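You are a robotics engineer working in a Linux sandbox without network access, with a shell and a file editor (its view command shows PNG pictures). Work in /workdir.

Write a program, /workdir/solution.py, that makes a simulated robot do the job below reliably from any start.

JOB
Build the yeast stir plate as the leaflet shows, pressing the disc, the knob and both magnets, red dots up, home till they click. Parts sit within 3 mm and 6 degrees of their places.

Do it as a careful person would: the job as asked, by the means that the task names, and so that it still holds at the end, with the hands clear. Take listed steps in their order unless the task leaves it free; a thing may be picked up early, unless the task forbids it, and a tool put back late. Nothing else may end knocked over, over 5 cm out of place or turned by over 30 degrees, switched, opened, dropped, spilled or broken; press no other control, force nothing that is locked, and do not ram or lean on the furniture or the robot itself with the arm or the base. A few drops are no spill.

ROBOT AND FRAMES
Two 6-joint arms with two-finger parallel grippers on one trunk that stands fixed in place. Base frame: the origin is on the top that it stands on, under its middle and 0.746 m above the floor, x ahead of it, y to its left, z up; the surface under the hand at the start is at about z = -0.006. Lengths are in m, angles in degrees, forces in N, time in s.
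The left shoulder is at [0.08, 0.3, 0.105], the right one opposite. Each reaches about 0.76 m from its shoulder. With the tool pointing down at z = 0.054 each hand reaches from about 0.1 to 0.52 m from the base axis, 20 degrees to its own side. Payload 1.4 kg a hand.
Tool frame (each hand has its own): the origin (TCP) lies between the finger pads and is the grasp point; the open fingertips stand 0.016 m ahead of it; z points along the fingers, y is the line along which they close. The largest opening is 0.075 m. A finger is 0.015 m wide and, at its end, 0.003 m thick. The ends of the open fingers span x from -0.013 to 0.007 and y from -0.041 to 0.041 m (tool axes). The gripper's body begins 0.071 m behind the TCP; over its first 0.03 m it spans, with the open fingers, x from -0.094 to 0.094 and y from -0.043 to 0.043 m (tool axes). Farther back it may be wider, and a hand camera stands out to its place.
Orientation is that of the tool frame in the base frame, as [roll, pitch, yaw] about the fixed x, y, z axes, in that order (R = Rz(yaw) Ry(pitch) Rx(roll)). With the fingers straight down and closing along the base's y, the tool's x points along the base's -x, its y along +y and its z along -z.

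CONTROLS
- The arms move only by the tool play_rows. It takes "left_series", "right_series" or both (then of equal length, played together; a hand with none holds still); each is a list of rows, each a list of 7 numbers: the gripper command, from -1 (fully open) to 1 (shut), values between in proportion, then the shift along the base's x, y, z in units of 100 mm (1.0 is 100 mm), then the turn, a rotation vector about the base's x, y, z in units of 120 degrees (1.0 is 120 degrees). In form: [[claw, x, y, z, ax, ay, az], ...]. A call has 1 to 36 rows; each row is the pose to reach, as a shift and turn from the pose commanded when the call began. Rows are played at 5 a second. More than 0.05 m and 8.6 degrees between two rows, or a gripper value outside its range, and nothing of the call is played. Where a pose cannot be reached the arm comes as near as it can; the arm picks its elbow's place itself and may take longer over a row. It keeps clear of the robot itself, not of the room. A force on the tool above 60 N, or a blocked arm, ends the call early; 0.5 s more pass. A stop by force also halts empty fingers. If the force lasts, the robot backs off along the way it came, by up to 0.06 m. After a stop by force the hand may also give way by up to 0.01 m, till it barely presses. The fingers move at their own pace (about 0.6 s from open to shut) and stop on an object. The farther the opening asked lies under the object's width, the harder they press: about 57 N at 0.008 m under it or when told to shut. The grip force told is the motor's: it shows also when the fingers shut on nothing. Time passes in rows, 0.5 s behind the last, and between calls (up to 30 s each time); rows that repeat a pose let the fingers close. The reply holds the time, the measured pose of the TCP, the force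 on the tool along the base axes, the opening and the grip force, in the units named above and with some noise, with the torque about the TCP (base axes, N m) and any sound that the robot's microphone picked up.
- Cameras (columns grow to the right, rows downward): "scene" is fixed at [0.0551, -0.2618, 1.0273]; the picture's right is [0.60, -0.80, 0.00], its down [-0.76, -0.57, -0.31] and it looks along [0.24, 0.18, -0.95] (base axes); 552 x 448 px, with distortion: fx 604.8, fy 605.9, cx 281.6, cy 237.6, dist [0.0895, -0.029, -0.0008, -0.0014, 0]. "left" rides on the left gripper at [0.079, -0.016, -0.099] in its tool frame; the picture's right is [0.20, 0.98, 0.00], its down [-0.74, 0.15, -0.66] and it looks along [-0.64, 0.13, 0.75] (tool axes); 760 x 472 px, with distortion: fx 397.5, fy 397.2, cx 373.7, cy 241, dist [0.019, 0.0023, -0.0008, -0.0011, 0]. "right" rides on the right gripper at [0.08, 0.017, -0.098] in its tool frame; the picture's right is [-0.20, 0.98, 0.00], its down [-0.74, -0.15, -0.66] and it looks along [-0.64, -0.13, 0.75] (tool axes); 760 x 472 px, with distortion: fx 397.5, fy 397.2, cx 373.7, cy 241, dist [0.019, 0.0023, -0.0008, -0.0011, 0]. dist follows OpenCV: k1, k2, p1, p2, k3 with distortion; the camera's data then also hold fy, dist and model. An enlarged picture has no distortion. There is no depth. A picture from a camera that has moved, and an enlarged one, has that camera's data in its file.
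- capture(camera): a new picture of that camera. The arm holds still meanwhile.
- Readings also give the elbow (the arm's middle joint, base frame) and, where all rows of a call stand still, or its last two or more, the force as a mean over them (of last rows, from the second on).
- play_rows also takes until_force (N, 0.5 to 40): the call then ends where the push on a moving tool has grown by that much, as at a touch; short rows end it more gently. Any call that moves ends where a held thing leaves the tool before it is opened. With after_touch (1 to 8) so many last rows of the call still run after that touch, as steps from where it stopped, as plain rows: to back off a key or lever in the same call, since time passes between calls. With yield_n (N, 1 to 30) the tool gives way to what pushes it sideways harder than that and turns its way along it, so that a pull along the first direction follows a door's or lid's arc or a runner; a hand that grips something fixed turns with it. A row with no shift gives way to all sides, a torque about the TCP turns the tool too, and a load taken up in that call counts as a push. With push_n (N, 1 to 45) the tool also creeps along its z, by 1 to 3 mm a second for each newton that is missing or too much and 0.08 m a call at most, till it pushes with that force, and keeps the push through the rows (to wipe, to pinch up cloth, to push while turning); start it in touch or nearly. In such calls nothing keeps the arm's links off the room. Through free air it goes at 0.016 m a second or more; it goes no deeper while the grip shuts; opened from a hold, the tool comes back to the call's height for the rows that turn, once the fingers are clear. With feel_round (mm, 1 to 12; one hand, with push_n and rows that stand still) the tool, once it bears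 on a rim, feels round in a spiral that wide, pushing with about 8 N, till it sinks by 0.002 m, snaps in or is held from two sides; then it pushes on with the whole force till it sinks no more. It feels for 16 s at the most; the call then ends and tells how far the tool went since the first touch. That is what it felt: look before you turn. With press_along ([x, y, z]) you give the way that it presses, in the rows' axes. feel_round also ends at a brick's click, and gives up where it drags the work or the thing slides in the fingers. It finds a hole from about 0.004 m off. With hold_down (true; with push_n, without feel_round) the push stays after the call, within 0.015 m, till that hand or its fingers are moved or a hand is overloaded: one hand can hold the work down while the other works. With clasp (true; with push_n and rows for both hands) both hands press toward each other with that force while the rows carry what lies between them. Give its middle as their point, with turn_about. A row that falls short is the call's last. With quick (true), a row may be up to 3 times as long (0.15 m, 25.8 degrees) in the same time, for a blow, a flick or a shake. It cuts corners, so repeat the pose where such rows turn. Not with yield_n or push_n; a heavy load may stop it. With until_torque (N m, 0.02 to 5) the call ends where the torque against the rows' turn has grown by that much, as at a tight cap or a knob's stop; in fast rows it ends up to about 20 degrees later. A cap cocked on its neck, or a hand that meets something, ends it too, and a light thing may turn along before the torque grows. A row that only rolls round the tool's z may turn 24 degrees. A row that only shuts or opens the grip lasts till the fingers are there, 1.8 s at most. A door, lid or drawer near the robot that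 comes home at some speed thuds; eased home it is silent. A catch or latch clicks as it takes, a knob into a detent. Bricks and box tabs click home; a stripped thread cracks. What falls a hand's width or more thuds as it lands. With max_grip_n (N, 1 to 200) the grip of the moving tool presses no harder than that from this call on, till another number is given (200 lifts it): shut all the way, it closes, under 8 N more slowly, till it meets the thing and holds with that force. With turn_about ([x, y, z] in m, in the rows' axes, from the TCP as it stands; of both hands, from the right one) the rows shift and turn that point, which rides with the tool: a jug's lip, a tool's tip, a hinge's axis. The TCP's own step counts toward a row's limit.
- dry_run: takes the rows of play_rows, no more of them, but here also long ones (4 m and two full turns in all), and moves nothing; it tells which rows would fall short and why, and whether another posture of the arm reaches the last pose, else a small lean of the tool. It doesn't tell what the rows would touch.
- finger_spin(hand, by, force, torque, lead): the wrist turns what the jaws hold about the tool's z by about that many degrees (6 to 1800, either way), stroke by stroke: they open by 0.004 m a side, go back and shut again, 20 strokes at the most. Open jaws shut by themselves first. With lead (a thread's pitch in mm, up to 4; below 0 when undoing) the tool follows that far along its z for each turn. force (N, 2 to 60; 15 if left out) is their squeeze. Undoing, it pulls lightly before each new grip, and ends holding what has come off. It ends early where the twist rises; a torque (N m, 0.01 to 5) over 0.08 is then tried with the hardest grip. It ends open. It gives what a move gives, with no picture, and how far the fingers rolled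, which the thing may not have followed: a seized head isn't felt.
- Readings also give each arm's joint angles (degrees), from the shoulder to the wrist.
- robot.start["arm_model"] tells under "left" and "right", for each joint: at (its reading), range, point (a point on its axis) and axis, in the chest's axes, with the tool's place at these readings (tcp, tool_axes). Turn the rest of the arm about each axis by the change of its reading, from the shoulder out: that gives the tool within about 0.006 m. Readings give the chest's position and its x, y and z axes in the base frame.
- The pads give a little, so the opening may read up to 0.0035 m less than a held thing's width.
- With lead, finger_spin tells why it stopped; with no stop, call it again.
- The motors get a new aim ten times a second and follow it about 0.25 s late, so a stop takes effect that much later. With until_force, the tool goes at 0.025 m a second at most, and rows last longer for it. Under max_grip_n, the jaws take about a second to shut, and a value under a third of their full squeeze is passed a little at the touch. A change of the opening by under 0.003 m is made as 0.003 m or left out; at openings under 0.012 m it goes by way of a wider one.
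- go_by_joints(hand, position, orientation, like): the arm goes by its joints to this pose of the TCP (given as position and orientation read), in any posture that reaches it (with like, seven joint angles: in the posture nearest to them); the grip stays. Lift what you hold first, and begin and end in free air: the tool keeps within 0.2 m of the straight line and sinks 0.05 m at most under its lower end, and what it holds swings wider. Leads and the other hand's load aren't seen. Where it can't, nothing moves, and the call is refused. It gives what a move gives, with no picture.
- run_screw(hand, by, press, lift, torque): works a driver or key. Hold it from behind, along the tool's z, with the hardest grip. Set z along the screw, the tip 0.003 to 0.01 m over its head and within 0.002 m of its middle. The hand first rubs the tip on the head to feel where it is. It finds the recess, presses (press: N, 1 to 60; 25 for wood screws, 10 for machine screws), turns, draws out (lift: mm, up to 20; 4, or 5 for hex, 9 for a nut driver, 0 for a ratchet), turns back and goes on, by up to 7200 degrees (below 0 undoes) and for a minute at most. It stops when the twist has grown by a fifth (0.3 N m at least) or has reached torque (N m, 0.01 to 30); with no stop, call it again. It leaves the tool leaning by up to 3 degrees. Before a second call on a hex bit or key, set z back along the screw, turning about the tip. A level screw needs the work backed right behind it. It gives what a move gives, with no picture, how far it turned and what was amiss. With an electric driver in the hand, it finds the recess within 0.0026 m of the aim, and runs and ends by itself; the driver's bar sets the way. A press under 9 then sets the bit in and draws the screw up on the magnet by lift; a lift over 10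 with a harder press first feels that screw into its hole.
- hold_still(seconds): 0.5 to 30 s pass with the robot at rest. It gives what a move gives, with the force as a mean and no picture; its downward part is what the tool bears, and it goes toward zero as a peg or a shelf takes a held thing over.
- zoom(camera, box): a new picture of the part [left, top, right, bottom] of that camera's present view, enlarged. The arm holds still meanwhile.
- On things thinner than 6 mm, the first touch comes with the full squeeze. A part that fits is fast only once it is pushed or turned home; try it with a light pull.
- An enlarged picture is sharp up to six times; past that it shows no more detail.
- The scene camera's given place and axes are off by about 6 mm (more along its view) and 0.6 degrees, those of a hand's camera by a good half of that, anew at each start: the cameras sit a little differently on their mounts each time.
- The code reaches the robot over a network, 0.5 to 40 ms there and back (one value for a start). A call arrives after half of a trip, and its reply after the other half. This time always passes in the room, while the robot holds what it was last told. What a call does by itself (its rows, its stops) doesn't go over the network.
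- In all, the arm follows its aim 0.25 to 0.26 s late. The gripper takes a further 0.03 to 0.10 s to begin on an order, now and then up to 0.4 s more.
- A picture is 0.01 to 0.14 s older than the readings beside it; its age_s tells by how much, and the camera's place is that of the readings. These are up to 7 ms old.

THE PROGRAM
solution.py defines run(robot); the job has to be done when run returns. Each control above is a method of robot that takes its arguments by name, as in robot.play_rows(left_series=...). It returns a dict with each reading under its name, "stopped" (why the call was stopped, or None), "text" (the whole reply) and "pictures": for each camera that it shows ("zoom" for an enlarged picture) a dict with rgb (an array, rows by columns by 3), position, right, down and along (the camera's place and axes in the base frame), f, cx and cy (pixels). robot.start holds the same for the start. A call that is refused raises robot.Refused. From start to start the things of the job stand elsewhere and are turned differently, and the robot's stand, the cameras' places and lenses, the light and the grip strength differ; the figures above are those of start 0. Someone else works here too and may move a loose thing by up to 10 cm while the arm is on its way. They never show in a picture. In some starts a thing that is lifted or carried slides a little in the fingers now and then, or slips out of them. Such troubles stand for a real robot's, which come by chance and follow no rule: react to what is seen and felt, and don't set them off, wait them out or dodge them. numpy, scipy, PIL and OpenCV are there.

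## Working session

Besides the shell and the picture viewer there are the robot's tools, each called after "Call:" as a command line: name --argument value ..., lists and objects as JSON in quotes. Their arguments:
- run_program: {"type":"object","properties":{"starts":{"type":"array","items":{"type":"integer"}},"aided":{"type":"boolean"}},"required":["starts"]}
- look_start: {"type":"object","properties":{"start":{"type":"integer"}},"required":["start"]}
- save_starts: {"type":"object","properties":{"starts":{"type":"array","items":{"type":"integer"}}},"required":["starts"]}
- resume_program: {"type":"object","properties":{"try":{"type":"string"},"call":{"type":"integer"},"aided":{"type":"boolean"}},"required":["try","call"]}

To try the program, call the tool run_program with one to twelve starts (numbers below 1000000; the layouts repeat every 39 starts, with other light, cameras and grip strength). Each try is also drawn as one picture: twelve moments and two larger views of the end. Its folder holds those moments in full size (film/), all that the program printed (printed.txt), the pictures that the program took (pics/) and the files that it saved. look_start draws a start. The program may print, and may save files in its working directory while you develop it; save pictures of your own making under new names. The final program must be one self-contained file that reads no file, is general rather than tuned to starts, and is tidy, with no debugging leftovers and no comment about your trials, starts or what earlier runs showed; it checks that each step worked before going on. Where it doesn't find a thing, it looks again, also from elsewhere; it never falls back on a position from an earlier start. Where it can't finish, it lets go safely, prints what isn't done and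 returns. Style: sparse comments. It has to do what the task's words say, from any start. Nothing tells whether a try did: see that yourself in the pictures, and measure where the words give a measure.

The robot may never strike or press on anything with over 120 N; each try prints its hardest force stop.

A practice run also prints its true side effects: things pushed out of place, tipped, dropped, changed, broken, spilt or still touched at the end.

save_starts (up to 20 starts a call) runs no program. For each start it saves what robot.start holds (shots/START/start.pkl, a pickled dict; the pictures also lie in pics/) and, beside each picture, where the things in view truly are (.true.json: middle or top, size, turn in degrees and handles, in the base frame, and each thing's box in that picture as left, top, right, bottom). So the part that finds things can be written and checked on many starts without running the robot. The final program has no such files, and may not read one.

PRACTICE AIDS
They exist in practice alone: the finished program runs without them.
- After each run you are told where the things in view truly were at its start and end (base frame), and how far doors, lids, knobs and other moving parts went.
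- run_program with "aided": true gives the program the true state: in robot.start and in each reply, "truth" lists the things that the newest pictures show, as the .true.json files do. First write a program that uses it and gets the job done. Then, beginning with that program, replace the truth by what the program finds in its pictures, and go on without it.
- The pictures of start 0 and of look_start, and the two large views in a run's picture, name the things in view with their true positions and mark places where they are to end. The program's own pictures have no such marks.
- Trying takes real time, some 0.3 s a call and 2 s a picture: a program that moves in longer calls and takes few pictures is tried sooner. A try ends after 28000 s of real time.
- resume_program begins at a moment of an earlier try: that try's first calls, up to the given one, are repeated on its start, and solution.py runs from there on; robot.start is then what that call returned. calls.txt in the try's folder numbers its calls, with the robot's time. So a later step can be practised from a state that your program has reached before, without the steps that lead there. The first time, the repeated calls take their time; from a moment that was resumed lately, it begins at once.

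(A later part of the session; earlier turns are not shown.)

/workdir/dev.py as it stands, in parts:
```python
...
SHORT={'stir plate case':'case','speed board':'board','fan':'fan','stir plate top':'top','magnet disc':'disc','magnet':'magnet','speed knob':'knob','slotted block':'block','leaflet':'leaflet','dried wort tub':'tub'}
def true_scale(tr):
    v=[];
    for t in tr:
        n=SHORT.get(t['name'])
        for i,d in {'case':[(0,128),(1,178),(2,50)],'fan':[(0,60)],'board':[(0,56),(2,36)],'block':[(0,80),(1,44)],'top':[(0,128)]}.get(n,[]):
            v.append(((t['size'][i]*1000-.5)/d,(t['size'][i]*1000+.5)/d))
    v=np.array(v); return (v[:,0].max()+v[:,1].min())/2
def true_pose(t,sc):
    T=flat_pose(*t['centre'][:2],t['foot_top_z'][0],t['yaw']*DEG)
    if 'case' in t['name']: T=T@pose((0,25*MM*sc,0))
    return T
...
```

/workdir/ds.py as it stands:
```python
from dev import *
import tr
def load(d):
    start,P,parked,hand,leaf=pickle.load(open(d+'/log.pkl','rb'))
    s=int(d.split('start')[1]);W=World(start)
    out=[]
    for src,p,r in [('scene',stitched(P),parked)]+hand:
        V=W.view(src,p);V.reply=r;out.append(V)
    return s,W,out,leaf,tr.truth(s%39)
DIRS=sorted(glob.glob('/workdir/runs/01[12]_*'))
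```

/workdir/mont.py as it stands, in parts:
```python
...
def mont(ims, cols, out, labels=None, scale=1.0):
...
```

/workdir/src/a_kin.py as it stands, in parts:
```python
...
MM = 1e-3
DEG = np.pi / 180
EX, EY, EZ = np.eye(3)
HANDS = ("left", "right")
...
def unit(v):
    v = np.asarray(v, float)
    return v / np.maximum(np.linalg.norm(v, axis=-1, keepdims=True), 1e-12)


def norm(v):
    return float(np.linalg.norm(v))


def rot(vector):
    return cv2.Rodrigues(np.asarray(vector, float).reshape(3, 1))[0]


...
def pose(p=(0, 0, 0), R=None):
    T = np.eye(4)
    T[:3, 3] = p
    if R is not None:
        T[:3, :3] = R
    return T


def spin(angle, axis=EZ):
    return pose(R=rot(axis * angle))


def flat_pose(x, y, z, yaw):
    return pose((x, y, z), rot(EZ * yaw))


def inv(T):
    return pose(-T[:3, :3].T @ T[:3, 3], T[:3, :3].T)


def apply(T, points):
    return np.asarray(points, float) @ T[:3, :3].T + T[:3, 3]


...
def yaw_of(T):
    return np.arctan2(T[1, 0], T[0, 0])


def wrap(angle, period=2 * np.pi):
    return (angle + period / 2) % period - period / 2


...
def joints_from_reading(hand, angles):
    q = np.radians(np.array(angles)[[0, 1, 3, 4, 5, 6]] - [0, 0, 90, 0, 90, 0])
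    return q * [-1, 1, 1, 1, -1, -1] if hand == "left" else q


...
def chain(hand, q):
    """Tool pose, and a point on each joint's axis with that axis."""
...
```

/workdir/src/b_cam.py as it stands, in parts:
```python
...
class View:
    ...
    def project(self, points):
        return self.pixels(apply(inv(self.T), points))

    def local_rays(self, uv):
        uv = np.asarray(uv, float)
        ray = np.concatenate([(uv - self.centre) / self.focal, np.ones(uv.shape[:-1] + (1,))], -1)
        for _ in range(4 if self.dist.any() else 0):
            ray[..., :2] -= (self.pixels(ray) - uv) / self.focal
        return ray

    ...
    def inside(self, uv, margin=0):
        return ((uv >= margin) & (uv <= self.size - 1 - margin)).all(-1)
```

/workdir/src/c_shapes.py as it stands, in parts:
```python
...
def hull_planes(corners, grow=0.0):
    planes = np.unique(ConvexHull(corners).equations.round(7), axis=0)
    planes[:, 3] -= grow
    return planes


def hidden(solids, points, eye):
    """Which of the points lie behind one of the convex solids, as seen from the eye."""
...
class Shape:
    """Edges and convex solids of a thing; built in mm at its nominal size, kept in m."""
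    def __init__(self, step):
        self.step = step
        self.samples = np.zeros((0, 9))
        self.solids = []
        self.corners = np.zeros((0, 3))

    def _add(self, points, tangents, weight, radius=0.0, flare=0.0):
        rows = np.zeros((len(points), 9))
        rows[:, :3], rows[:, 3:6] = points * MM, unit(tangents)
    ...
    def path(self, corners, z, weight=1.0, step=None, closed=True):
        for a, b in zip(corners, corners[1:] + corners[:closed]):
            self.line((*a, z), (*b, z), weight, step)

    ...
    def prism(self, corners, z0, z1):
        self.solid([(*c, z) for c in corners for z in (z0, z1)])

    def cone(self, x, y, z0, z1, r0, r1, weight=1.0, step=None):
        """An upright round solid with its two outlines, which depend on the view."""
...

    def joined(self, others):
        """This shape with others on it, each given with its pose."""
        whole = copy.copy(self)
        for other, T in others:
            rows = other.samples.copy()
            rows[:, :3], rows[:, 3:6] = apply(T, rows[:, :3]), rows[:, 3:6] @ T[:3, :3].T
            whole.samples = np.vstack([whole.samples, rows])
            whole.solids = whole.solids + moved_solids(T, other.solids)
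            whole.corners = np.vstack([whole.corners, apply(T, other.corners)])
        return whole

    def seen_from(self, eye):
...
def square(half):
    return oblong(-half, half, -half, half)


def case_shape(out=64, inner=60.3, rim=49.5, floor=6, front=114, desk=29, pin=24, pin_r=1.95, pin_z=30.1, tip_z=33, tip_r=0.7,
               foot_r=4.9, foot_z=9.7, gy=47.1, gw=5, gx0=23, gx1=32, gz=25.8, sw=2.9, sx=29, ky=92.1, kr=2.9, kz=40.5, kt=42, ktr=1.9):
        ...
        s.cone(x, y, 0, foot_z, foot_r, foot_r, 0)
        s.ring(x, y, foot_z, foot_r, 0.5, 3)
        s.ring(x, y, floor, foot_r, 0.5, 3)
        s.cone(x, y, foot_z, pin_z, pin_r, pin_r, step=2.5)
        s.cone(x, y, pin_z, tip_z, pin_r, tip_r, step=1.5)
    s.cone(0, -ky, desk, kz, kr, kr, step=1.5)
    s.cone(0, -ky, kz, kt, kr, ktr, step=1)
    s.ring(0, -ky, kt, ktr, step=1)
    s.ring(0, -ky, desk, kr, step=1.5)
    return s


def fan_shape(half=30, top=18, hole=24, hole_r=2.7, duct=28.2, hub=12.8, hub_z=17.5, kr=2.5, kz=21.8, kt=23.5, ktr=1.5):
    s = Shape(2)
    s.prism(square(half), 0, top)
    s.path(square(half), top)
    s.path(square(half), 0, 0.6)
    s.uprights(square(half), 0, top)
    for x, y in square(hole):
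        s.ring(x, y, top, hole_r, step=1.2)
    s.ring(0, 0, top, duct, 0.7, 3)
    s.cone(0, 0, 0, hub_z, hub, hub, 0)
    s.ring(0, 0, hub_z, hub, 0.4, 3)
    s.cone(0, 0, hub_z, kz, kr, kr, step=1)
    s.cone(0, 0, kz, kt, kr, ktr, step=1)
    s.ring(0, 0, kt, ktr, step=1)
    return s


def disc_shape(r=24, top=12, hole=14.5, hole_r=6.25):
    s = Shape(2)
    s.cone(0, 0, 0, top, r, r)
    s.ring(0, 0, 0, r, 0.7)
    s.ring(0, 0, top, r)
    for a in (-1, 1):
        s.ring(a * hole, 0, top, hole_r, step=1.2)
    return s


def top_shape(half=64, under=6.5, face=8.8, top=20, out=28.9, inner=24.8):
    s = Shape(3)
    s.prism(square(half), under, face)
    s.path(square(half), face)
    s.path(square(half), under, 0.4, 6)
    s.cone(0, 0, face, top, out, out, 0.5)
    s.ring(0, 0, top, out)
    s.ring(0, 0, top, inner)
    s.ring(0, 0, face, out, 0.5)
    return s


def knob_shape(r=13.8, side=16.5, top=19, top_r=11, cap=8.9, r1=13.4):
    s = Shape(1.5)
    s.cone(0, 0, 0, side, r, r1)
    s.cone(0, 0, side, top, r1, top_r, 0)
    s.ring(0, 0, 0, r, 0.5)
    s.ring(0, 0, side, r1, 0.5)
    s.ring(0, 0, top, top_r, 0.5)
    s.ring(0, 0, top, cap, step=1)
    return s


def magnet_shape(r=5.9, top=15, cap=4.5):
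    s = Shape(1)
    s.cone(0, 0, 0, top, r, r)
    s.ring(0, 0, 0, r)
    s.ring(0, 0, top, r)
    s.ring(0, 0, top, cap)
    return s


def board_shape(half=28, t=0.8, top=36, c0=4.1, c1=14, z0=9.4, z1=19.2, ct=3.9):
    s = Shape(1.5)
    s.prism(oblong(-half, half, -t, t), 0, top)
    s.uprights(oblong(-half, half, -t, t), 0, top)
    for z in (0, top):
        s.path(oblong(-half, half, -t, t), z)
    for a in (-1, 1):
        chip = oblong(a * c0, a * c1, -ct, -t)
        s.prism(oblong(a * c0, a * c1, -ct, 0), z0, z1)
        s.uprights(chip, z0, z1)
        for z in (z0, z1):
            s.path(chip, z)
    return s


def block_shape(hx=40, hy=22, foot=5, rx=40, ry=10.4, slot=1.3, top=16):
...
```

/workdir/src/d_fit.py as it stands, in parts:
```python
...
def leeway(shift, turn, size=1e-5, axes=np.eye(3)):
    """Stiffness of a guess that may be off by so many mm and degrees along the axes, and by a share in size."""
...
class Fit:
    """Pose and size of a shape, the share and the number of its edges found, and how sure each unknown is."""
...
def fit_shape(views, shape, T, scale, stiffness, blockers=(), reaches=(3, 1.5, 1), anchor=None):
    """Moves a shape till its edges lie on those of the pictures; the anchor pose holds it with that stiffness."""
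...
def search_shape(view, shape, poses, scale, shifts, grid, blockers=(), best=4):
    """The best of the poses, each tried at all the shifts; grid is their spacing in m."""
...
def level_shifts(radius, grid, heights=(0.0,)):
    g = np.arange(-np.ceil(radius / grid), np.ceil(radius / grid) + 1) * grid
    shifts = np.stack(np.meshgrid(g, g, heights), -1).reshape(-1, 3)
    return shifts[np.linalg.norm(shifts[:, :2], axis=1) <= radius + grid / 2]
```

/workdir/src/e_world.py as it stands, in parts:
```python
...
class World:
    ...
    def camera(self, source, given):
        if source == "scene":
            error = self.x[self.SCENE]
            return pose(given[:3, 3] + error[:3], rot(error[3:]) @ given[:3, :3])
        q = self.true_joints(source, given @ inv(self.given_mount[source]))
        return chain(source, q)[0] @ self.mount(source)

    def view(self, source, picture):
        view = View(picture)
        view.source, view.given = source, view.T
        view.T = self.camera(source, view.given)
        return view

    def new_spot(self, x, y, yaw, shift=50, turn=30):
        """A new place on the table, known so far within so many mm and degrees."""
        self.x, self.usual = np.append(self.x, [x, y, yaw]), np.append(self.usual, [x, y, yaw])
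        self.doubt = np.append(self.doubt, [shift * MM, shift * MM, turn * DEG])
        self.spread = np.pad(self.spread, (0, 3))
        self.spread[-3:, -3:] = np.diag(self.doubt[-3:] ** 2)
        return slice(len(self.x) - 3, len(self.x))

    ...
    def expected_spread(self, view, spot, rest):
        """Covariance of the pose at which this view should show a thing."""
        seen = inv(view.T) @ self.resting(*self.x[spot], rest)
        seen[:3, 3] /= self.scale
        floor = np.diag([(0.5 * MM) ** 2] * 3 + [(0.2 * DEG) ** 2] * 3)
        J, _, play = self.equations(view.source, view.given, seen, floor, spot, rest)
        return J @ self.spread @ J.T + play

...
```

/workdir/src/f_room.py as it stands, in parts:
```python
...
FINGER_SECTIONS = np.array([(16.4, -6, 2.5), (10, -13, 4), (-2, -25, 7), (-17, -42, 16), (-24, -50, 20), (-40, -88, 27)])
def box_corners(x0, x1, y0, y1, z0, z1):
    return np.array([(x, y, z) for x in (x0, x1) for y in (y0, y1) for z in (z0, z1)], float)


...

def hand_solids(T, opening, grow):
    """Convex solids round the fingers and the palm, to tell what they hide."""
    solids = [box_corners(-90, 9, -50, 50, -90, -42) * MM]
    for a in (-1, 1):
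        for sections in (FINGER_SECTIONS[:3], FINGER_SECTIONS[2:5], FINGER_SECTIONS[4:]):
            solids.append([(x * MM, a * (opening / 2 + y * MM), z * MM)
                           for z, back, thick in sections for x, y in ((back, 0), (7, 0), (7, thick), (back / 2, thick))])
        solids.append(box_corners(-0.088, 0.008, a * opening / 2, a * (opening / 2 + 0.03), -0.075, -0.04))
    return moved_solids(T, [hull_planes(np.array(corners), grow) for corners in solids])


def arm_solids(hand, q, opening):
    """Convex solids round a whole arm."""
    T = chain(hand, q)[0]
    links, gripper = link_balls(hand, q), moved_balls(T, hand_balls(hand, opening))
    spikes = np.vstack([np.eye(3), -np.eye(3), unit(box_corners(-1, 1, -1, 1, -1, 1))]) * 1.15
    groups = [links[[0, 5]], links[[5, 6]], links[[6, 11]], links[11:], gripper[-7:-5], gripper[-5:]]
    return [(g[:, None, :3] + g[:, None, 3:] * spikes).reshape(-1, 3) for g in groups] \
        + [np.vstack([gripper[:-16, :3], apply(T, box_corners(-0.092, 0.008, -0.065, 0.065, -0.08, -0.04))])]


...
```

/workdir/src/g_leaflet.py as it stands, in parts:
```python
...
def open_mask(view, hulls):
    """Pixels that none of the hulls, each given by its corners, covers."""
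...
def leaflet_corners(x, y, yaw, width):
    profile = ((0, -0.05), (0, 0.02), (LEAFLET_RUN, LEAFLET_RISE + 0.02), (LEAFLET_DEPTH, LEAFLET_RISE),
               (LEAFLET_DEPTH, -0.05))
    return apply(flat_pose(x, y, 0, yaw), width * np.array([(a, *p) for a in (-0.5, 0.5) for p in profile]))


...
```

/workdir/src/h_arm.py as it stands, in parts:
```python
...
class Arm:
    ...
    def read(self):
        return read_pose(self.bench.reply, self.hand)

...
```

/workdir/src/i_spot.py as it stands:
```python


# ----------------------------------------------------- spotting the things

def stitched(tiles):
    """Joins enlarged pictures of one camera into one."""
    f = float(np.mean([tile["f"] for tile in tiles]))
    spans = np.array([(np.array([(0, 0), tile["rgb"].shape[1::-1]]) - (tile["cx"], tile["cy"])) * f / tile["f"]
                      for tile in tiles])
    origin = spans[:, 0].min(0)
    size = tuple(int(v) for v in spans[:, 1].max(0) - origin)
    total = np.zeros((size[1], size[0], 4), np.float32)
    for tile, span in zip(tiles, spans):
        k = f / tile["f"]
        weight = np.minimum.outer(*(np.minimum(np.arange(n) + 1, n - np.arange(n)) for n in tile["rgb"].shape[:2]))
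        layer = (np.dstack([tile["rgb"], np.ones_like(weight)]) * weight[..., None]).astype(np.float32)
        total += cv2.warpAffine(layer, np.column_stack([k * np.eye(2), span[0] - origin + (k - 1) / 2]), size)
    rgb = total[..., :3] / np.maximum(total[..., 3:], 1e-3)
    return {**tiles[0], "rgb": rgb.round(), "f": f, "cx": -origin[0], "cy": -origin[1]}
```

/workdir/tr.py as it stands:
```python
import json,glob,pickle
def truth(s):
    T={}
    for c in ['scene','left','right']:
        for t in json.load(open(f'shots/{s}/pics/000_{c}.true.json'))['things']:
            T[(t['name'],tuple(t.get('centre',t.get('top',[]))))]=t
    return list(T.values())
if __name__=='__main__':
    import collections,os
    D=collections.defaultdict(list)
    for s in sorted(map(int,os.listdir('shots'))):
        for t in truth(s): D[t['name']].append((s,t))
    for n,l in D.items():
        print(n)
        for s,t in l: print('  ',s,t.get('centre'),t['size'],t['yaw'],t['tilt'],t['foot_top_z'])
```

```bash
cd /workdir && python - <<'E'
s=open('src/f_room.py').read()
a=s.index('def hand_solids');b=s.index('def arm_solids')
s=s[:a]+'''def hand_hulls(T, opening):
    """Corners of convex pieces round the fingers and the palm, to tell what they hide."""
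    hulls = [box_corners(-90, 9, -50, 50, -90, -42) * MM]
    for a in (-1, 1):
        for sections in (FINGER_SECTIONS[:3], FINGER_SECTIONS[2:5], FINGER_SECTIONS[4:]):
            hulls.append([(x * MM, a * (opening / 2 + y * MM), z * MM) for z, back, thick in sections
                          for x, y in ((back, 0), (7, 0), (7, thick), (back / 2, thick))])
        hulls.append(box_corners(-0.088, 0.008, a * opening / 2, a * (opening / 2 + 0.03), -0.075, -0.04))
    return [apply(T, corners) for corners in hulls]


'''+s[b:]
s=s.replace('def arm_solids(hand, q, opening):\n    """Convex solids round a whole arm."""','def arm_hulls(hand, q, opening):\n    """Corners of convex pieces round a whole arm."""')
open('src/f_room.py','w').write(s)
E
cat >> src/i_spot.py <<'E'


def log_colours(rgb):
    """Red and blue against green, and lightness."""
    tone = np.log(rgb.astype(np.float32) + 8)
    return np.stack([tone[..., 0] - tone[..., 1], tone[..., 2] - tone[..., 1], tone.mean(-1)], -1)


def ramp(x, zero, one):
    return np.clip((x - zero) / (one - zero), 0, 1).astype(np.float32)


def sample(image, uv):
    return cv2.remap(image, uv.astype(np.float32), None, cv2.INTER_LINEAR)


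def table_grid(step, z):
    x, y = np.meshgrid(np.arange(0.02, 0.9, step), np.arange(-0.7, 0.7, step), indexing="ij")
    return np.stack([x, y, np.full_like(x, z)], -1)


class Palette:
    """What paper and the table's wood look like in one camera."""

    def __init__(self):
        self.paper, self.wood, self.paper_seen = np.array([0.06, -0.11]), None, 2000

    def learn(self, view, mask, leaflet, table):
        colours = log_colours(view.rgb)
        printed = 1 - open_mask(view, [leaflet])
        paper = colours[cv2.erode(mask & printed, np.ones((25, 25))) > 0]
        if len(paper) > self.paper_seen:
            self.paper_seen = len(paper)
            self.paper = np.median(paper[paper[:, 2] >= np.median(paper[:, 2]), :2], axis=0)
        points = table_grid(0.01, table)[5:50, 25:-25]
        uv = view.project(points)
        bare = (sample(mask & (1 - printed), uv) > 0) & ((points - view.T[:3, 3]) @ view.T[:3, 2] > 0.05)
        if bare.sum() > 150:
            wood = sample(colours, uv)[bare]
            warmth = wood[:, 0] - wood[:, 1]
            self.wood = np.median(wood[warmth >= np.percentile(warmth, 35)], axis=0)

    def cues(self, view):
        """How much each pixel looks like each of the kit's colours, from 0 to 1."""
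        colours = log_colours(cv2.GaussianBlur(view.rgb, (0, 0), 1))
        wood = np.array([*(self.paper + [0.22, -0.35]), np.median(colours[..., 2])]) if self.wood is None else self.wood
        tint, wood_tint = colours[..., :2] - self.paper.astype(np.float32), wood[:2] - self.paper
        red, blue, light = tint[..., 0], tint[..., 1], colours[..., 2] - wood[2]
        green = ramp(red, -0.03, -0.15) * ramp(blue, -0.1, -0.22)
        grey = ramp(tint @ wood_tint / max(wood_tint @ wood_tint, 0.03), 0.72, 0.42) * (1 - green)
        return {"green": green, "grey": grey, "slate": grey * ramp(light, 0.5, 0.3), "white": grey * ramp(light, -0.1, 0.2),
                "black": ramp(light, -0.25, -0.55) * (1 - green), "red": ramp(red + 0.4 * blue, 0.4, 0.6),
                "orange": ramp(red - wood_tint[0], 0.08, 0.18) * ramp(red - blue, 0.55, 0.75),
                "redness": red + 0.4 * blue}


def blobs(view, cue, mask, z, core, ring, fill=1.0, most=3):
    """Places at the height z where a colour fills a disc and keeps out of a ring round it; radii in mm."""
    step = np.clip(core / 5, 2, 8)
    points = table_grid(step * MM, z)
    uv, rays = view.project(points), points - view.T[:3, 3]
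    valid = sample(mask, uv) * (rays @ view.T[:3, 2] > 0.05) * (unit(rays)[..., 2] < -0.2).astype(np.float32)
    shown = sample(cv2.blur(cue, (3, 3)), uv) * valid
    reach = int(ring[1] / step) + 1
    radius = step * np.hypot(*np.mgrid[-reach:reach + 1, -reach:reach + 1])
    shares = []
    for kernel, least in ((radius <= core, 0.6), ((radius >= ring[0]) & (radius <= ring[1]), 0.2)):
        kernel = kernel / kernel.sum()
        shares.append(cv2.filter2D(shown, -1, kernel) / np.maximum(cv2.filter2D(valid, -1, kernel), least))
    score = cv2.GaussianBlur((shares[0] - 1.5 * shares[1]) / fill, (0, 0), 0.4 * core / step)
    found = []
    while len(found) < most and score.max() > 0.15:
        peak = np.unravel_index(score.argmax(), score.shape)
        found.append((float(score[peak]), points[peak]))
        score[np.linalg.norm(points - points[peak], axis=2) < ring[0] * MM] = 0
    return found


def sight(view, shape, guess, scale, spread, blockers, radius=None, turns=None):
    """Searches round a guessed pose with that covariance and fits the shape there."""
    ray = guess[:3, 3] - view.T[:3, 3]
    across = unit(np.cross(ray, view.T[:3, 1]))
    axes = np.column_stack([across, np.cross(unit(ray), across), unit(ray)])
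    doubts = np.sqrt(np.diag(axes.T @ spread[:3, :3] @ axes))
    size = np.ptp(shape.corners, axis=0).max()
    radius = radius or float(np.clip(3 * doubts[:2].max(), 5 * MM, 60 * MM))
    grid = max(radius / 9, 1.5 * MM, size / 40 if turns is not None else 0)
    depth_step = 2.5 * norm(ray) * grid / size
    depths = min(int(2 * min(doubts[2], np.sqrt(spread[2, 2]) / max(-axes[2, 2], 0.3)) / depth_step + 0.5), 3)
    shifts = level_shifts(radius, grid, np.arange(-depths, depths + 1) * depth_step) @ axes.T
    if turns is None:
        turn_step = 3 * grid / size
        count = min(int(2.5 * np.sqrt(spread[5, 5]) / turn_step + 0.5), 5)
        turns = np.arange(-count, count + 1) * turn_step
    poses = [pose(guess[:3, 3], rot(EZ * turn) @ guess[:3, :3]) for turn in turns]
    stiffness = leeway(1000, 180)
    stiffness[:6, :6] += np.linalg.inv(spread) / 2
    best = Fit(guess, scale)
    for k, start in enumerate([guess] + search_shape(view, shape, poses, scale, shifts, grid, blockers)):
        reaches = (1.5 * grid / MM, grid / MM, 1.5, 1) if grid > 2 * MM else (2.5, 1.5, 1)
        fit = fit_shape([view], shape, start, scale, stiffness, blockers, reaches, guess)
        if fit.score > best.score + 0.015 * (k > 0) and fit.count > 0.7 * best.count:
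            best = fit
    return best


def painted_share(view, cue, shape, fit, blockers):
    """How much of the shape's paint, where it is in sight, has that colour."""
    points = shape.paint[~hidden(shape.solids, shape.paint, apply(inv(fit.T), view.T[:3, 3]) / fit.scale)]
    points = apply(fit.T, points * fit.scale)
    uv = view.project(points)
    uv = uv[view.inside(uv) & ~hidden(list(blockers), points, view.T[:3, 3])]
    return float(sample(cue, uv[None]).mean()) if len(uv) > 2 else 0.0


def magnet_looks(view, T, scale, uv):
    """For each pixel, whether a magnet there mirrors the room (not the table) and whether it shows its dot."""
    back = inv(T)
    eye, up = apply(back, view.T[:3, 3]) / scale, back[:3, 2]
    rays = unit(view.local_rays(uv) @ (back @ view.T)[:3, :3].T)
    a, b = (rays[..., :2] ** 2).sum(-1) + 1e-12, rays[..., :2] @ eye[:2]
    root = b * b - a * (eye[:2] @ eye[:2] - MAGNET_RADIUS ** 2)
    hit = eye + rays * ((-b - np.sqrt(np.maximum(root, 0))) / a)[..., None]
    normal = unit(hit * [1, 1, 0])
    mirrored = (rays - 2 * (rays * normal).sum(-1, keepdims=True) * normal) @ up
    grey = (root > 0) * (np.abs(hit[..., 2] - MAGNET_HEIGHT / 2) < 7.2 * MM) * ramp(mirrored, -0.15, 0.15)
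    end = MAGNET_HEIGHT * (eye[2] > 0)
    on_end = np.linalg.norm(eye[:2] + rays[..., :2] * ((end - eye[2]) / (rays[..., 2:] + 1e-12)), axis=-1)
    if eye[2] < 0 and up[2] < -0.7:
        grey = np.maximum(grey, on_end < MAGNET_RADIUS)
    return np.stack([grey, (on_end < DOT_RADIUS) & (eye[2] > MAGNET_HEIGHT)], -1).astype(np.float32)


def match_magnet(view, cues, mask, poses, scale, radius, weights=(1, 2)):
    """Matches each pose near its place; returns scores, and the rays to where the magnet's middle is seen."""
    middles = [apply(T, EZ * scale * MAGNET_HEIGHT / 2) for T in poses]
    cell = max(radius / 50, 0.25 * MM)
    pitch = view.focal[0] * cell / ((middles[0] - view.T[:3, 3]) @ view.T[:3, 2])
    inner, outer = int(13 * MM / cell), int((13 * MM + radius) / cell)
    centre = view.project(middles[0])
    patch, area = (pitch * np.mgrid[-n:n + 1, -n:n + 1][::-1].transpose(1, 2, 0) for n in (inner, outer))
    valid = sample(mask, centre + area).astype(np.float32)
    redness = sample(cues["redness"], centre + area) * valid
    peak = max(float(cv2.blur(redness, (5, 5)).max()), 0.55)
    level = (peak + min(float(np.percentile(redness, 85)), peak - 0.2)) / 2
    seen = np.dstack([sample(cues["grey"], centre + area), ramp(redness, level - 0.06, level + 0.06)])
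    weight = valid[..., None] * np.float32(weights)
    window = np.dstack([np.linalg.norm(patch, axis=2) <= pitch * inner] * 2).astype(np.float32)
    present = cv2.matchTemplate(seen * weight, window, cv2.TM_CCORR)
    results = []
    for T, middle in zip(poses, middles):
        looks = cv2.GaussianBlur(magnet_looks(view, T, scale, view.project(middle) + patch), (0, 0), 0.8)
        shared, expected = (cv2.matchTemplate(image, looks, cv2.TM_CCORR) for image in (seen * weight, weight))
        score = cv2.GaussianBlur(2 * shared / (expected + present + 6 * (MM / cell) ** 2), (0, 0), 0.7)
        _, top, _, (u, v) = cv2.minMaxLoc(score)
        near = np.maximum(score - 0.97 * top, 0) * (np.hypot(*(np.indices(score.shape) - np.array([v, u])[:, None, None])) < 6)
        v, u = ndimage.center_of_mass(near) if near.sum() > 0 else (v, u)
        uv = centre + pitch * (np.array([u, v]) - outer + inner)
        results.append((top, unit(view.T[:3, :3] @ view.local_rays(uv))))
    return results
E
python - <<'E'
s=open('/workdir/src/c_shapes.py').read()
s=s.replace('''        self.corners = np.zeros((0, 3))

''','''        self.corners = np.zeros((0, 3))
        self.paint = np.zeros((0, 3))

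''',1)
s=s.replace('''    def joined(self''','''    def painted(self, xs, ys, zs):
        """Marks points just off the skin where the thing has its own colour."""
        self.paint = np.vstack([self.paint, np.array(list(itertools.product(xs, ys, zs))) * MM])

    def joined(self''')
s=s.replace('''            whole.corners = np.vstack([whole.corners, apply(T, other.corners)])
''','''            whole.corners = np.vstack([whole.corners, apply(T, other.corners)])
            whole.paint = self.paint if len(self.paint) else apply(T, other.paint)
''')
s=s.replace("    s.ring(0, -ky, desk, kr, step=1.5)\n","    s.ring(0, -ky, desk, kr, step=1.5)\n    s.painted((-50, -12, 12, 50), (-106, -75, -40, 0, 35), (floor + 1, desk + 1))\n")
s=s.replace("    s.ring(0, 0, kt, ktr, step=1)\n","    s.ring(0, 0, kt, ktr, step=1)\n    s.painted((-27, -9, 9, 27), (-27, -9, 9, 27), (top,))\n")
s=s.replace("        s.ring(a * hole, 0, top, hole_r, step=1.2)\n","        s.ring(a * hole, 0, top, hole_r, step=1.2)\n    s.painted((-6, 0, 6), (-18, -9, 0, 9, 18), (top,))\n")
s=s.replace("    s.ring(0, 0, face, out, 0.5)\n","    s.ring(0, 0, face, out, 0.5)\n    s.prism(square(59.5), 0, under)\n    s.painted((-55, -35, 35, 55), (-55, -20, 20, 55), (face,))\n")
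s=s.replace("    s.ring(0, 0, top, cap, step=1)\n","    s.ring(0, 0, top, cap, step=1)\n    s.painted((-5, 0, 5), (-5, 0, 5), (top,))\n")
s=s.replace("            s.path(chip, z)\n","            s.path(chip, z)\n    s.painted((-24, -12, 0, 12, 24), (-t, t), (24, 30, 35))\n")
a=s.index('def magnet_shape');b=s.index('def board_shape')
s=s[:a]+'''MAGNET_RADIUS, MAGNET_HEIGHT, DOT_RADIUS = 5.95 * MM, 15 * MM, 4.65 * MM


def magnet_shape():
    s = Shape(1)
    s.cone(0, 0, 0, MAGNET_HEIGHT / MM, MAGNET_RADIUS / MM, MAGNET_RADIUS / MM, 0)
    s.ring(0, 0, MAGNET_HEIGHT / MM, DOT_RADIUS / MM)
    return s


'''+s[b:]
open('/workdir/src/c_shapes.py','w').write(s)
E
cat > tmp/d1.py <<'E'
import sys; sys.path.insert(0,'/workdir')
from ds import *
SH={'case':case_shape(),'top':top_shape(),'fan':fan_shape(),'block':block_shape().joined([(board_shape(),pose((0,0,.006)))]),'disc':disc_shape(),'knob':knob_shape()}
SIGN={'case':('slate',25,50,(125,150),1,360,6),'top':('white',10,45,(100,120),1,90,6),'fan':('black',12,22,(52,66),1,90,10),'block':('green',28,22,(45,60),0.12,360,10),'disc':('orange',10,16,(34,44),1,180,20),'knob':('red',19,6,(14,22),1,20,20)}
res=[];mag=[]
for d in DIRS[int(sys.argv[1])::2]:
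    s,W,V,l,T=load(d);pal={k:Palette() for k in('scene','left','right')};sc=true_scale(T)
    for i,v in enumerate(V):
        H=[]
        for h in HANDS:
            q=joints_from_reading(h,v.reply[h+'_joint angles'])
            H+=hand_hulls(chain(h,q)[0],0.075) if h==v.source else arm_hulls(h,q,0.075)
        m=open_mask(v,H)
        if i: m=cv2.erode(m,np.ones((25,25)))
        pal[v.source].learn(v,m,leaflet_corners(*l),W.table);H.append(leaflet_corners(*l));m&=open_mask(v,H[-1:])
        C=pal[v.source].cues(v);B=[hull_planes(c,3*MM) for c in H]
        for k,(cue,z,core,ring,fill,per,st) in SIGN.items():
            t=[t for t in T if SHORT[t['name']]==k][0];Tt=true_pose(t,sc)
            for j,(b,p) in enumerate(blobs(v,C[cue],m,W.table+z*MM,core,ring,fill,2)):
                t0=time.time();W2=copy.copy(W);sp=W2.new_spot(p[0],p[1],0,50,180);S=W2.expected_spread(v,sp,np.eye(4))
                f=sight(v,SH[k],flat_pose(p[0],p[1],W.table,0),1.0,S,B,radius=(0.5*core+10+10*(k=='case'))*MM,turns=np.radians(np.arange(0,per,st)))
                ps=painted_share(v,C[cue],SH[k],f,B)
                ok=norm(f.T[:2,3]-Tt[:2,3])<0.07
                res.append((k,s,i,j,b,f.score,f.count,ps,ok,wrap(yaw_of(f.T)-yaw_of(Tt),per*DEG)/DEG,time.time()-t0))
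                if ok and f.score>.4: m&=open_mask(v,[apply(f.T,SH[k].corners*1.1)])
        for j,(b,p) in enumerate(blobs(v,np.maximum(C['grey'],C['red']),m,W.table+8*MM,5,(14,22),0.7,5)):
            ys=np.arange(0,360,15);Ts=[flat_pose(p[0],p[1],W.table+.006,a*DEG)@spin(np.pi/2,EX)@pose((0,0,-.0075)) for a in ys]
            R=match_magnet(v,C,m,Ts,1,6*MM);n=np.argmax([r[0] for r in R])
            t=min([t for t in T if t['name']=='magnet'],key=lambda t:norm(t['centre']-p))
            mag.append((s,i,j,b,R[n][0],norm(t['centre']-p),wrap(ys[n]-t['yaw'],360),v.focal[0]*MM/norm(p-v.T[:3,3]),*p[:2]))
pickle.dump((res,mag),open(f'tmp/d1_{sys.argv[1]}.pkl','wb'))
E
cat > tmp/d2.py <<'E'
import pickle,numpy as np
np.set_printoptions(precision=2,suppress=True,linewidth=170)
A=[pickle.load(open(f'/workdir/tmp/d1_{i}.pkl','rb')) for i in(0,1)];res=A[0][0]+A[1][0];mag=np.array(A[0][1]+A[1][1])
for k in('case','top','fan','block','disc','knob'):
    R=np.array([r[1:] for r in res if r[0]==k],float)
    g=(R[:,7]>0);sc=R[:,1]==0
    print(k,'time',R[:,9].mean().round(2))
    print(' scene',' '.join('%d:%.2f/%.1f%s'%(r[0],r[4],r[6],'' if abs(r[8])<10 else '!%d'%r[8]) for r in R[g&sc]))
    h=R[g&~sc];ok=abs(h[:,8])<12;print(' hand',len(h),np.percentile(h[ok,4],[0,10,50]),np.percentile(h[ok,6],[0,10,50]),'wrongyaw',np.sort(h[~ok,4])[-6:])
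    f=R[~g];f=f[np.argsort(-f[:,4]*(f[:,6]>.4))][:4];print(' false',len(R[~g]),' '.join('%d.%d:%.2f/%.1f/n%d'%(r[0],r[1],r[4],r[6],r[5]) for r in f))
g=mag[:,5]<0.045;sc=mag[:,1]==0
print(' '.join('%d:%.2f/%.2f/%d'%(r[0],r[3],r[4],r[6]) for r in mag[g&sc]))
print('hand',(g&~sc).sum(),np.percentile(mag[g&~sc,4],[0,10,25,50]))
f=mag[~g];print(f[np.argsort(-f[:,4])][:8])
E
export OMP_NUM_THREADS=1 OPENBLAS_NUM_THREADS=1; time (python tmp/d1.py 0 & python tmp/d1.py 1; wait); python tmp/d2.py
```

```text
case time 1.25
 scene 8:0.75/1.0 1:0.86/1.0 2:0.84/1.0 5:0.82/1.0 56:0.82/1.0 46:0.83/1.0 6:0.84/1.0 9:0.80/1.0 17:0.81/1.0 51:0.81/1.0
 hand 44 [0.63 0.68 0.77] [0. 1. 1.] wrongyaw [0.71 0.73 0.74 0.79 0.8  0.95]
 false 145 1.5:0.59/1.0/n49 17.2:0.57/1.0/n52 51.5:0.57/1.0/n60 6.6:0.54/0.6/n84
top time 0.38
 scene 43:0.78/1.0 49:0.64/0.6 8:0.87/1.0 1:0.94/1.0 2:0.98/1.0 46:0.94/1.0 6:0.95/1.0 9:0.97/1.0 40:0.96/1.0 51:0.97/1.0
 hand 33 [0.6  0.71 0.84] [0.33 1.   1.  ] wrongyaw [0.49]
 false 113 40.7:0.89/0.5/n29 17.0:0.87/1.0/n279 17.5:0.83/1.0/n60 56.5:0.81/1.0/n57
fan time 0.25
 scene 43:0.83/0.9 49:0.73/0.8 8:0.87/1.0 1:0.86/0.9 2:0.83/1.0 5:0.84/1.0 56:0.89/1.0 46:0.86/0.9 6:0.82/1.0 9:0.87/1.0 17:0.84/0.9 40:0.87/1.0 51:0.83/1.0
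 hand 32 [0.62 0.69 0.79] [0.15 0.77 0.95] wrongyaw [0.29]
 false 156 1.6:0.69/0.5/n51 6.7:0.69/1.0/n15 56.4:0.62/0.8/n37 46.3:0.59/0.8/n67
block time 0.7
 scene 43:0.70/1.0!-179 43:0.70/1.0!-179 49:0.71/1.0!179 49:0.71/1.0!179 8:0.67/1.0!178 1:0.69/0.7!179 2:0.69/1.0!-179 5:0.68/1.0!179 56:0.64/1.0!179 46:0.80/1.0!-179 6:0.68/0.8!-179 9:0.74/0.5!179 17:0.70/1.0!-179 40:0.75/0.6!-179 51:0.67/1.0!-179
 hand 45 [0.6  0.62 0.71] [0.61 0.64 0.73] wrongyaw [0.74 0.75 0.75 0.75 0.77 0.78]
 false 10 56.7:0.63/1.0/n177 51.6:0.58/1.0/n176 46.7:0.54/1.0/n162 46.6:0.54/0.1/n105
disc time 0.18
 scene 43:0.94/1.0 49:0.92/1.0 8:0.84/1.0 1:0.96/1.0 2:0.98/1.0 5:0.96/1.0 56:0.96/1.0 46:0.96/1.0 6:0.94/1.0 9:0.97/1.0 17:0.94/1.0 40:0.96/1.0 51:0.97/1.0
 hand 46 [0.79 0.83 0.9 ] [0. 0. 1.] wrongyaw [0.39 0.46 0.92 0.96 0.99]
 false 39 6.7:0.53/0.8/n45 8.5:0.53/0.8/n56 5.2:0.47/0.5/n84 56.6:0.45/0.8/n49
knob time 0.18
 scene 49:0.83/1.0 8:0.83/1.0 1:0.86/1.0 2:0.85/1.0 46:0.84/1.0 6:0.82/1.0 9:0.80/1.0 40:0.85/1.0
 hand 30 [0.28 0.63 0.84] [0.   0.91 1.  ] wrongyaw []
 false 23 56.0:0.89/1.0/n125 17.0:0.85/1.0/n122 6.5:0.64/0.9/n86 6.5:0.60/0.9/n80
43:1.30/0.85/-5 49:1.40/0.88/-1 49:1.16/0.83/-8 8:1.37/0.89/7 8:1.34/0.87/4 1:1.28/0.81/175 1:1.25/0.82/3 2:1.09/0.82/-3 5:1.11/0.88/2 5:1.07/0.87/4 56:1.27/0.85/-4 46:1.38/0.65/-14 46:1.32/0.71/-8 6:1.17/0.88/7 6:1.10/0.89/3 9:1.25/0.87/-1 9:1.14/0.89/2 17:1.23/0.83/176 40:1.18/0.87/3 40:1.16/0.89/-5 51:1.09/0.87/179 51:1.01/0.86/2
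hand 53 [0.55 0.75 0.79 0.84]
[[   2.      0.      0.      1.34    0.87    0.26  -33.      1.36    0.24    0.47]
 [  49.      8.      0.      1.21    0.85    0.32  119.      1.17    0.29   -0.3 ]
 [   1.      1.      0.      0.98    0.85    0.19  -95.      1.04    0.5     0.21]
 [  51.      3.      0.      1.29    0.84    0.36 -133.      0.7     0.45   -0.28]
 [   9.      6.      2.      0.86    0.84    0.24  -46.      1.01    0.39   -0.14]
 [   5.      3.      1.      1.09    0.84    0.26  -86.      0.98    0.5     0.13]
 [  49.      8.      3.      0.73    0.83    0.17   29.      0.86    0.47   -0.14]
 [  56.      0.      3.      0.95    0.83    0.22  146.      1.85    0.14    0.38]]
real	4m56.931s
user	9m7.689s
sys	0m2.361s
```

```bash
cd /workdir && python - <<'E'
import pickle,numpy as np,tr
A=[pickle.load(open(f'/workdir/tmp/d1_{i}.pkl','rb')) for i in(0,1)];res=A[0][0]+A[1][0]
for r in res:
    if r[2]==0 and (r[0],r[1]) in(('top',17),('top',56),('top',5),('knob',56),('case',40),('case',43),('case',49)): print(r[0],np.round(np.array(r[1:],float),2).tolist())
print([ (t['name'],t['centre']) for t in tr.truth(17) if 'top' in t['name'] or 'knob' in t['name']])
from ds import *
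ims=[]
for d in DIRS:
    if d.split('start')[1] not in('40','49','56'): continue
    s,W,V,l,T=load(d);v=V[0];H=[c for h in HANDS for c in arm_hulls(h,joints_from_reading(h,v.reply[h+'_joint angles']),0.075)]
    m=open_mask(v,H);p=Palette();p.learn(v,m,leaflet_corners(*l),W.table);C=p.cues(v);m&=open_mask(v,[leaflet_corners(*l)])
    ims+=[(v.rgb[...,::-1]*(0.5+0.5*m[...,None])).astype(np.uint8),(np.dstack([C['slate'],C['white'],C['orange']])*255).astype(np.uint8)]
mont(ims[::2]+ims[1::2],3,'tmp/a.png',scale=0.3)
E
```

```text
case [43.0, 0.0, 0.0, 0.62, 0.48, 67.85, 0.2, 0.0, -12.78, 1.18]
case [43.0, 0.0, 1.0, 0.49, 0.37, 93.17, 0.99, 0.0, 48.6, 1.26]
case [49.0, 0.0, 0.0, 0.64, 0.3, 116.47, 0.99, 0.0, 100.27, 1.33]
case [49.0, 0.0, 1.0, 0.58, 0.33, 57.39, 0.61, 0.0, 175.21, 1.16]
top [5.0, 0.0, 0.0, 0.54, 0.33, 86.6, 0.38, 0.0, 4.16, 0.5]
top [5.0, 0.0, 1.0, 0.44, 0.35, 113.97, 0.4, 0.0, 3.63, 0.7]
top [56.0, 0.0, 0.0, 0.72, 0.8, 258.92, 1.0, 0.0, 0.17, 0.25]
top [56.0, 0.0, 1.0, 0.52, 0.29, 80.93, 0.52, 0.0, 8.96, 0.44]
knob [56.0, 0.0, 0.0, 0.96, 0.89, 125.38, 1.0, 0.0, -2.66, 0.99]
knob [56.0, 0.0, 1.0, 0.17, 0.3, 43.0, 0.0, 0.0, 1.05, 0.04]
top [17.0, 0.0, 0.0, 0.83, 0.87, 279.72, 1.0, 0.0, 0.53, 0.41]
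top [17.0, 0.0, 1.0, 0.54, 0.31, 82.77, 0.87, 0.0, 9.9, 0.48]
case [40.0, 0.0, 0.0, 0.96, 0.32, 127.24, 0.69, 0.0, 81.61, 1.26]
case [40.0, 0.0, 1.0, 0.95, 0.4, 138.4, 0.75, 0.0, -108.76, 1.12]
[('stir plate top', [0.355, -0.346, 0.007]), ('speed knob', [0.534, -0.289, 0.006])]
```

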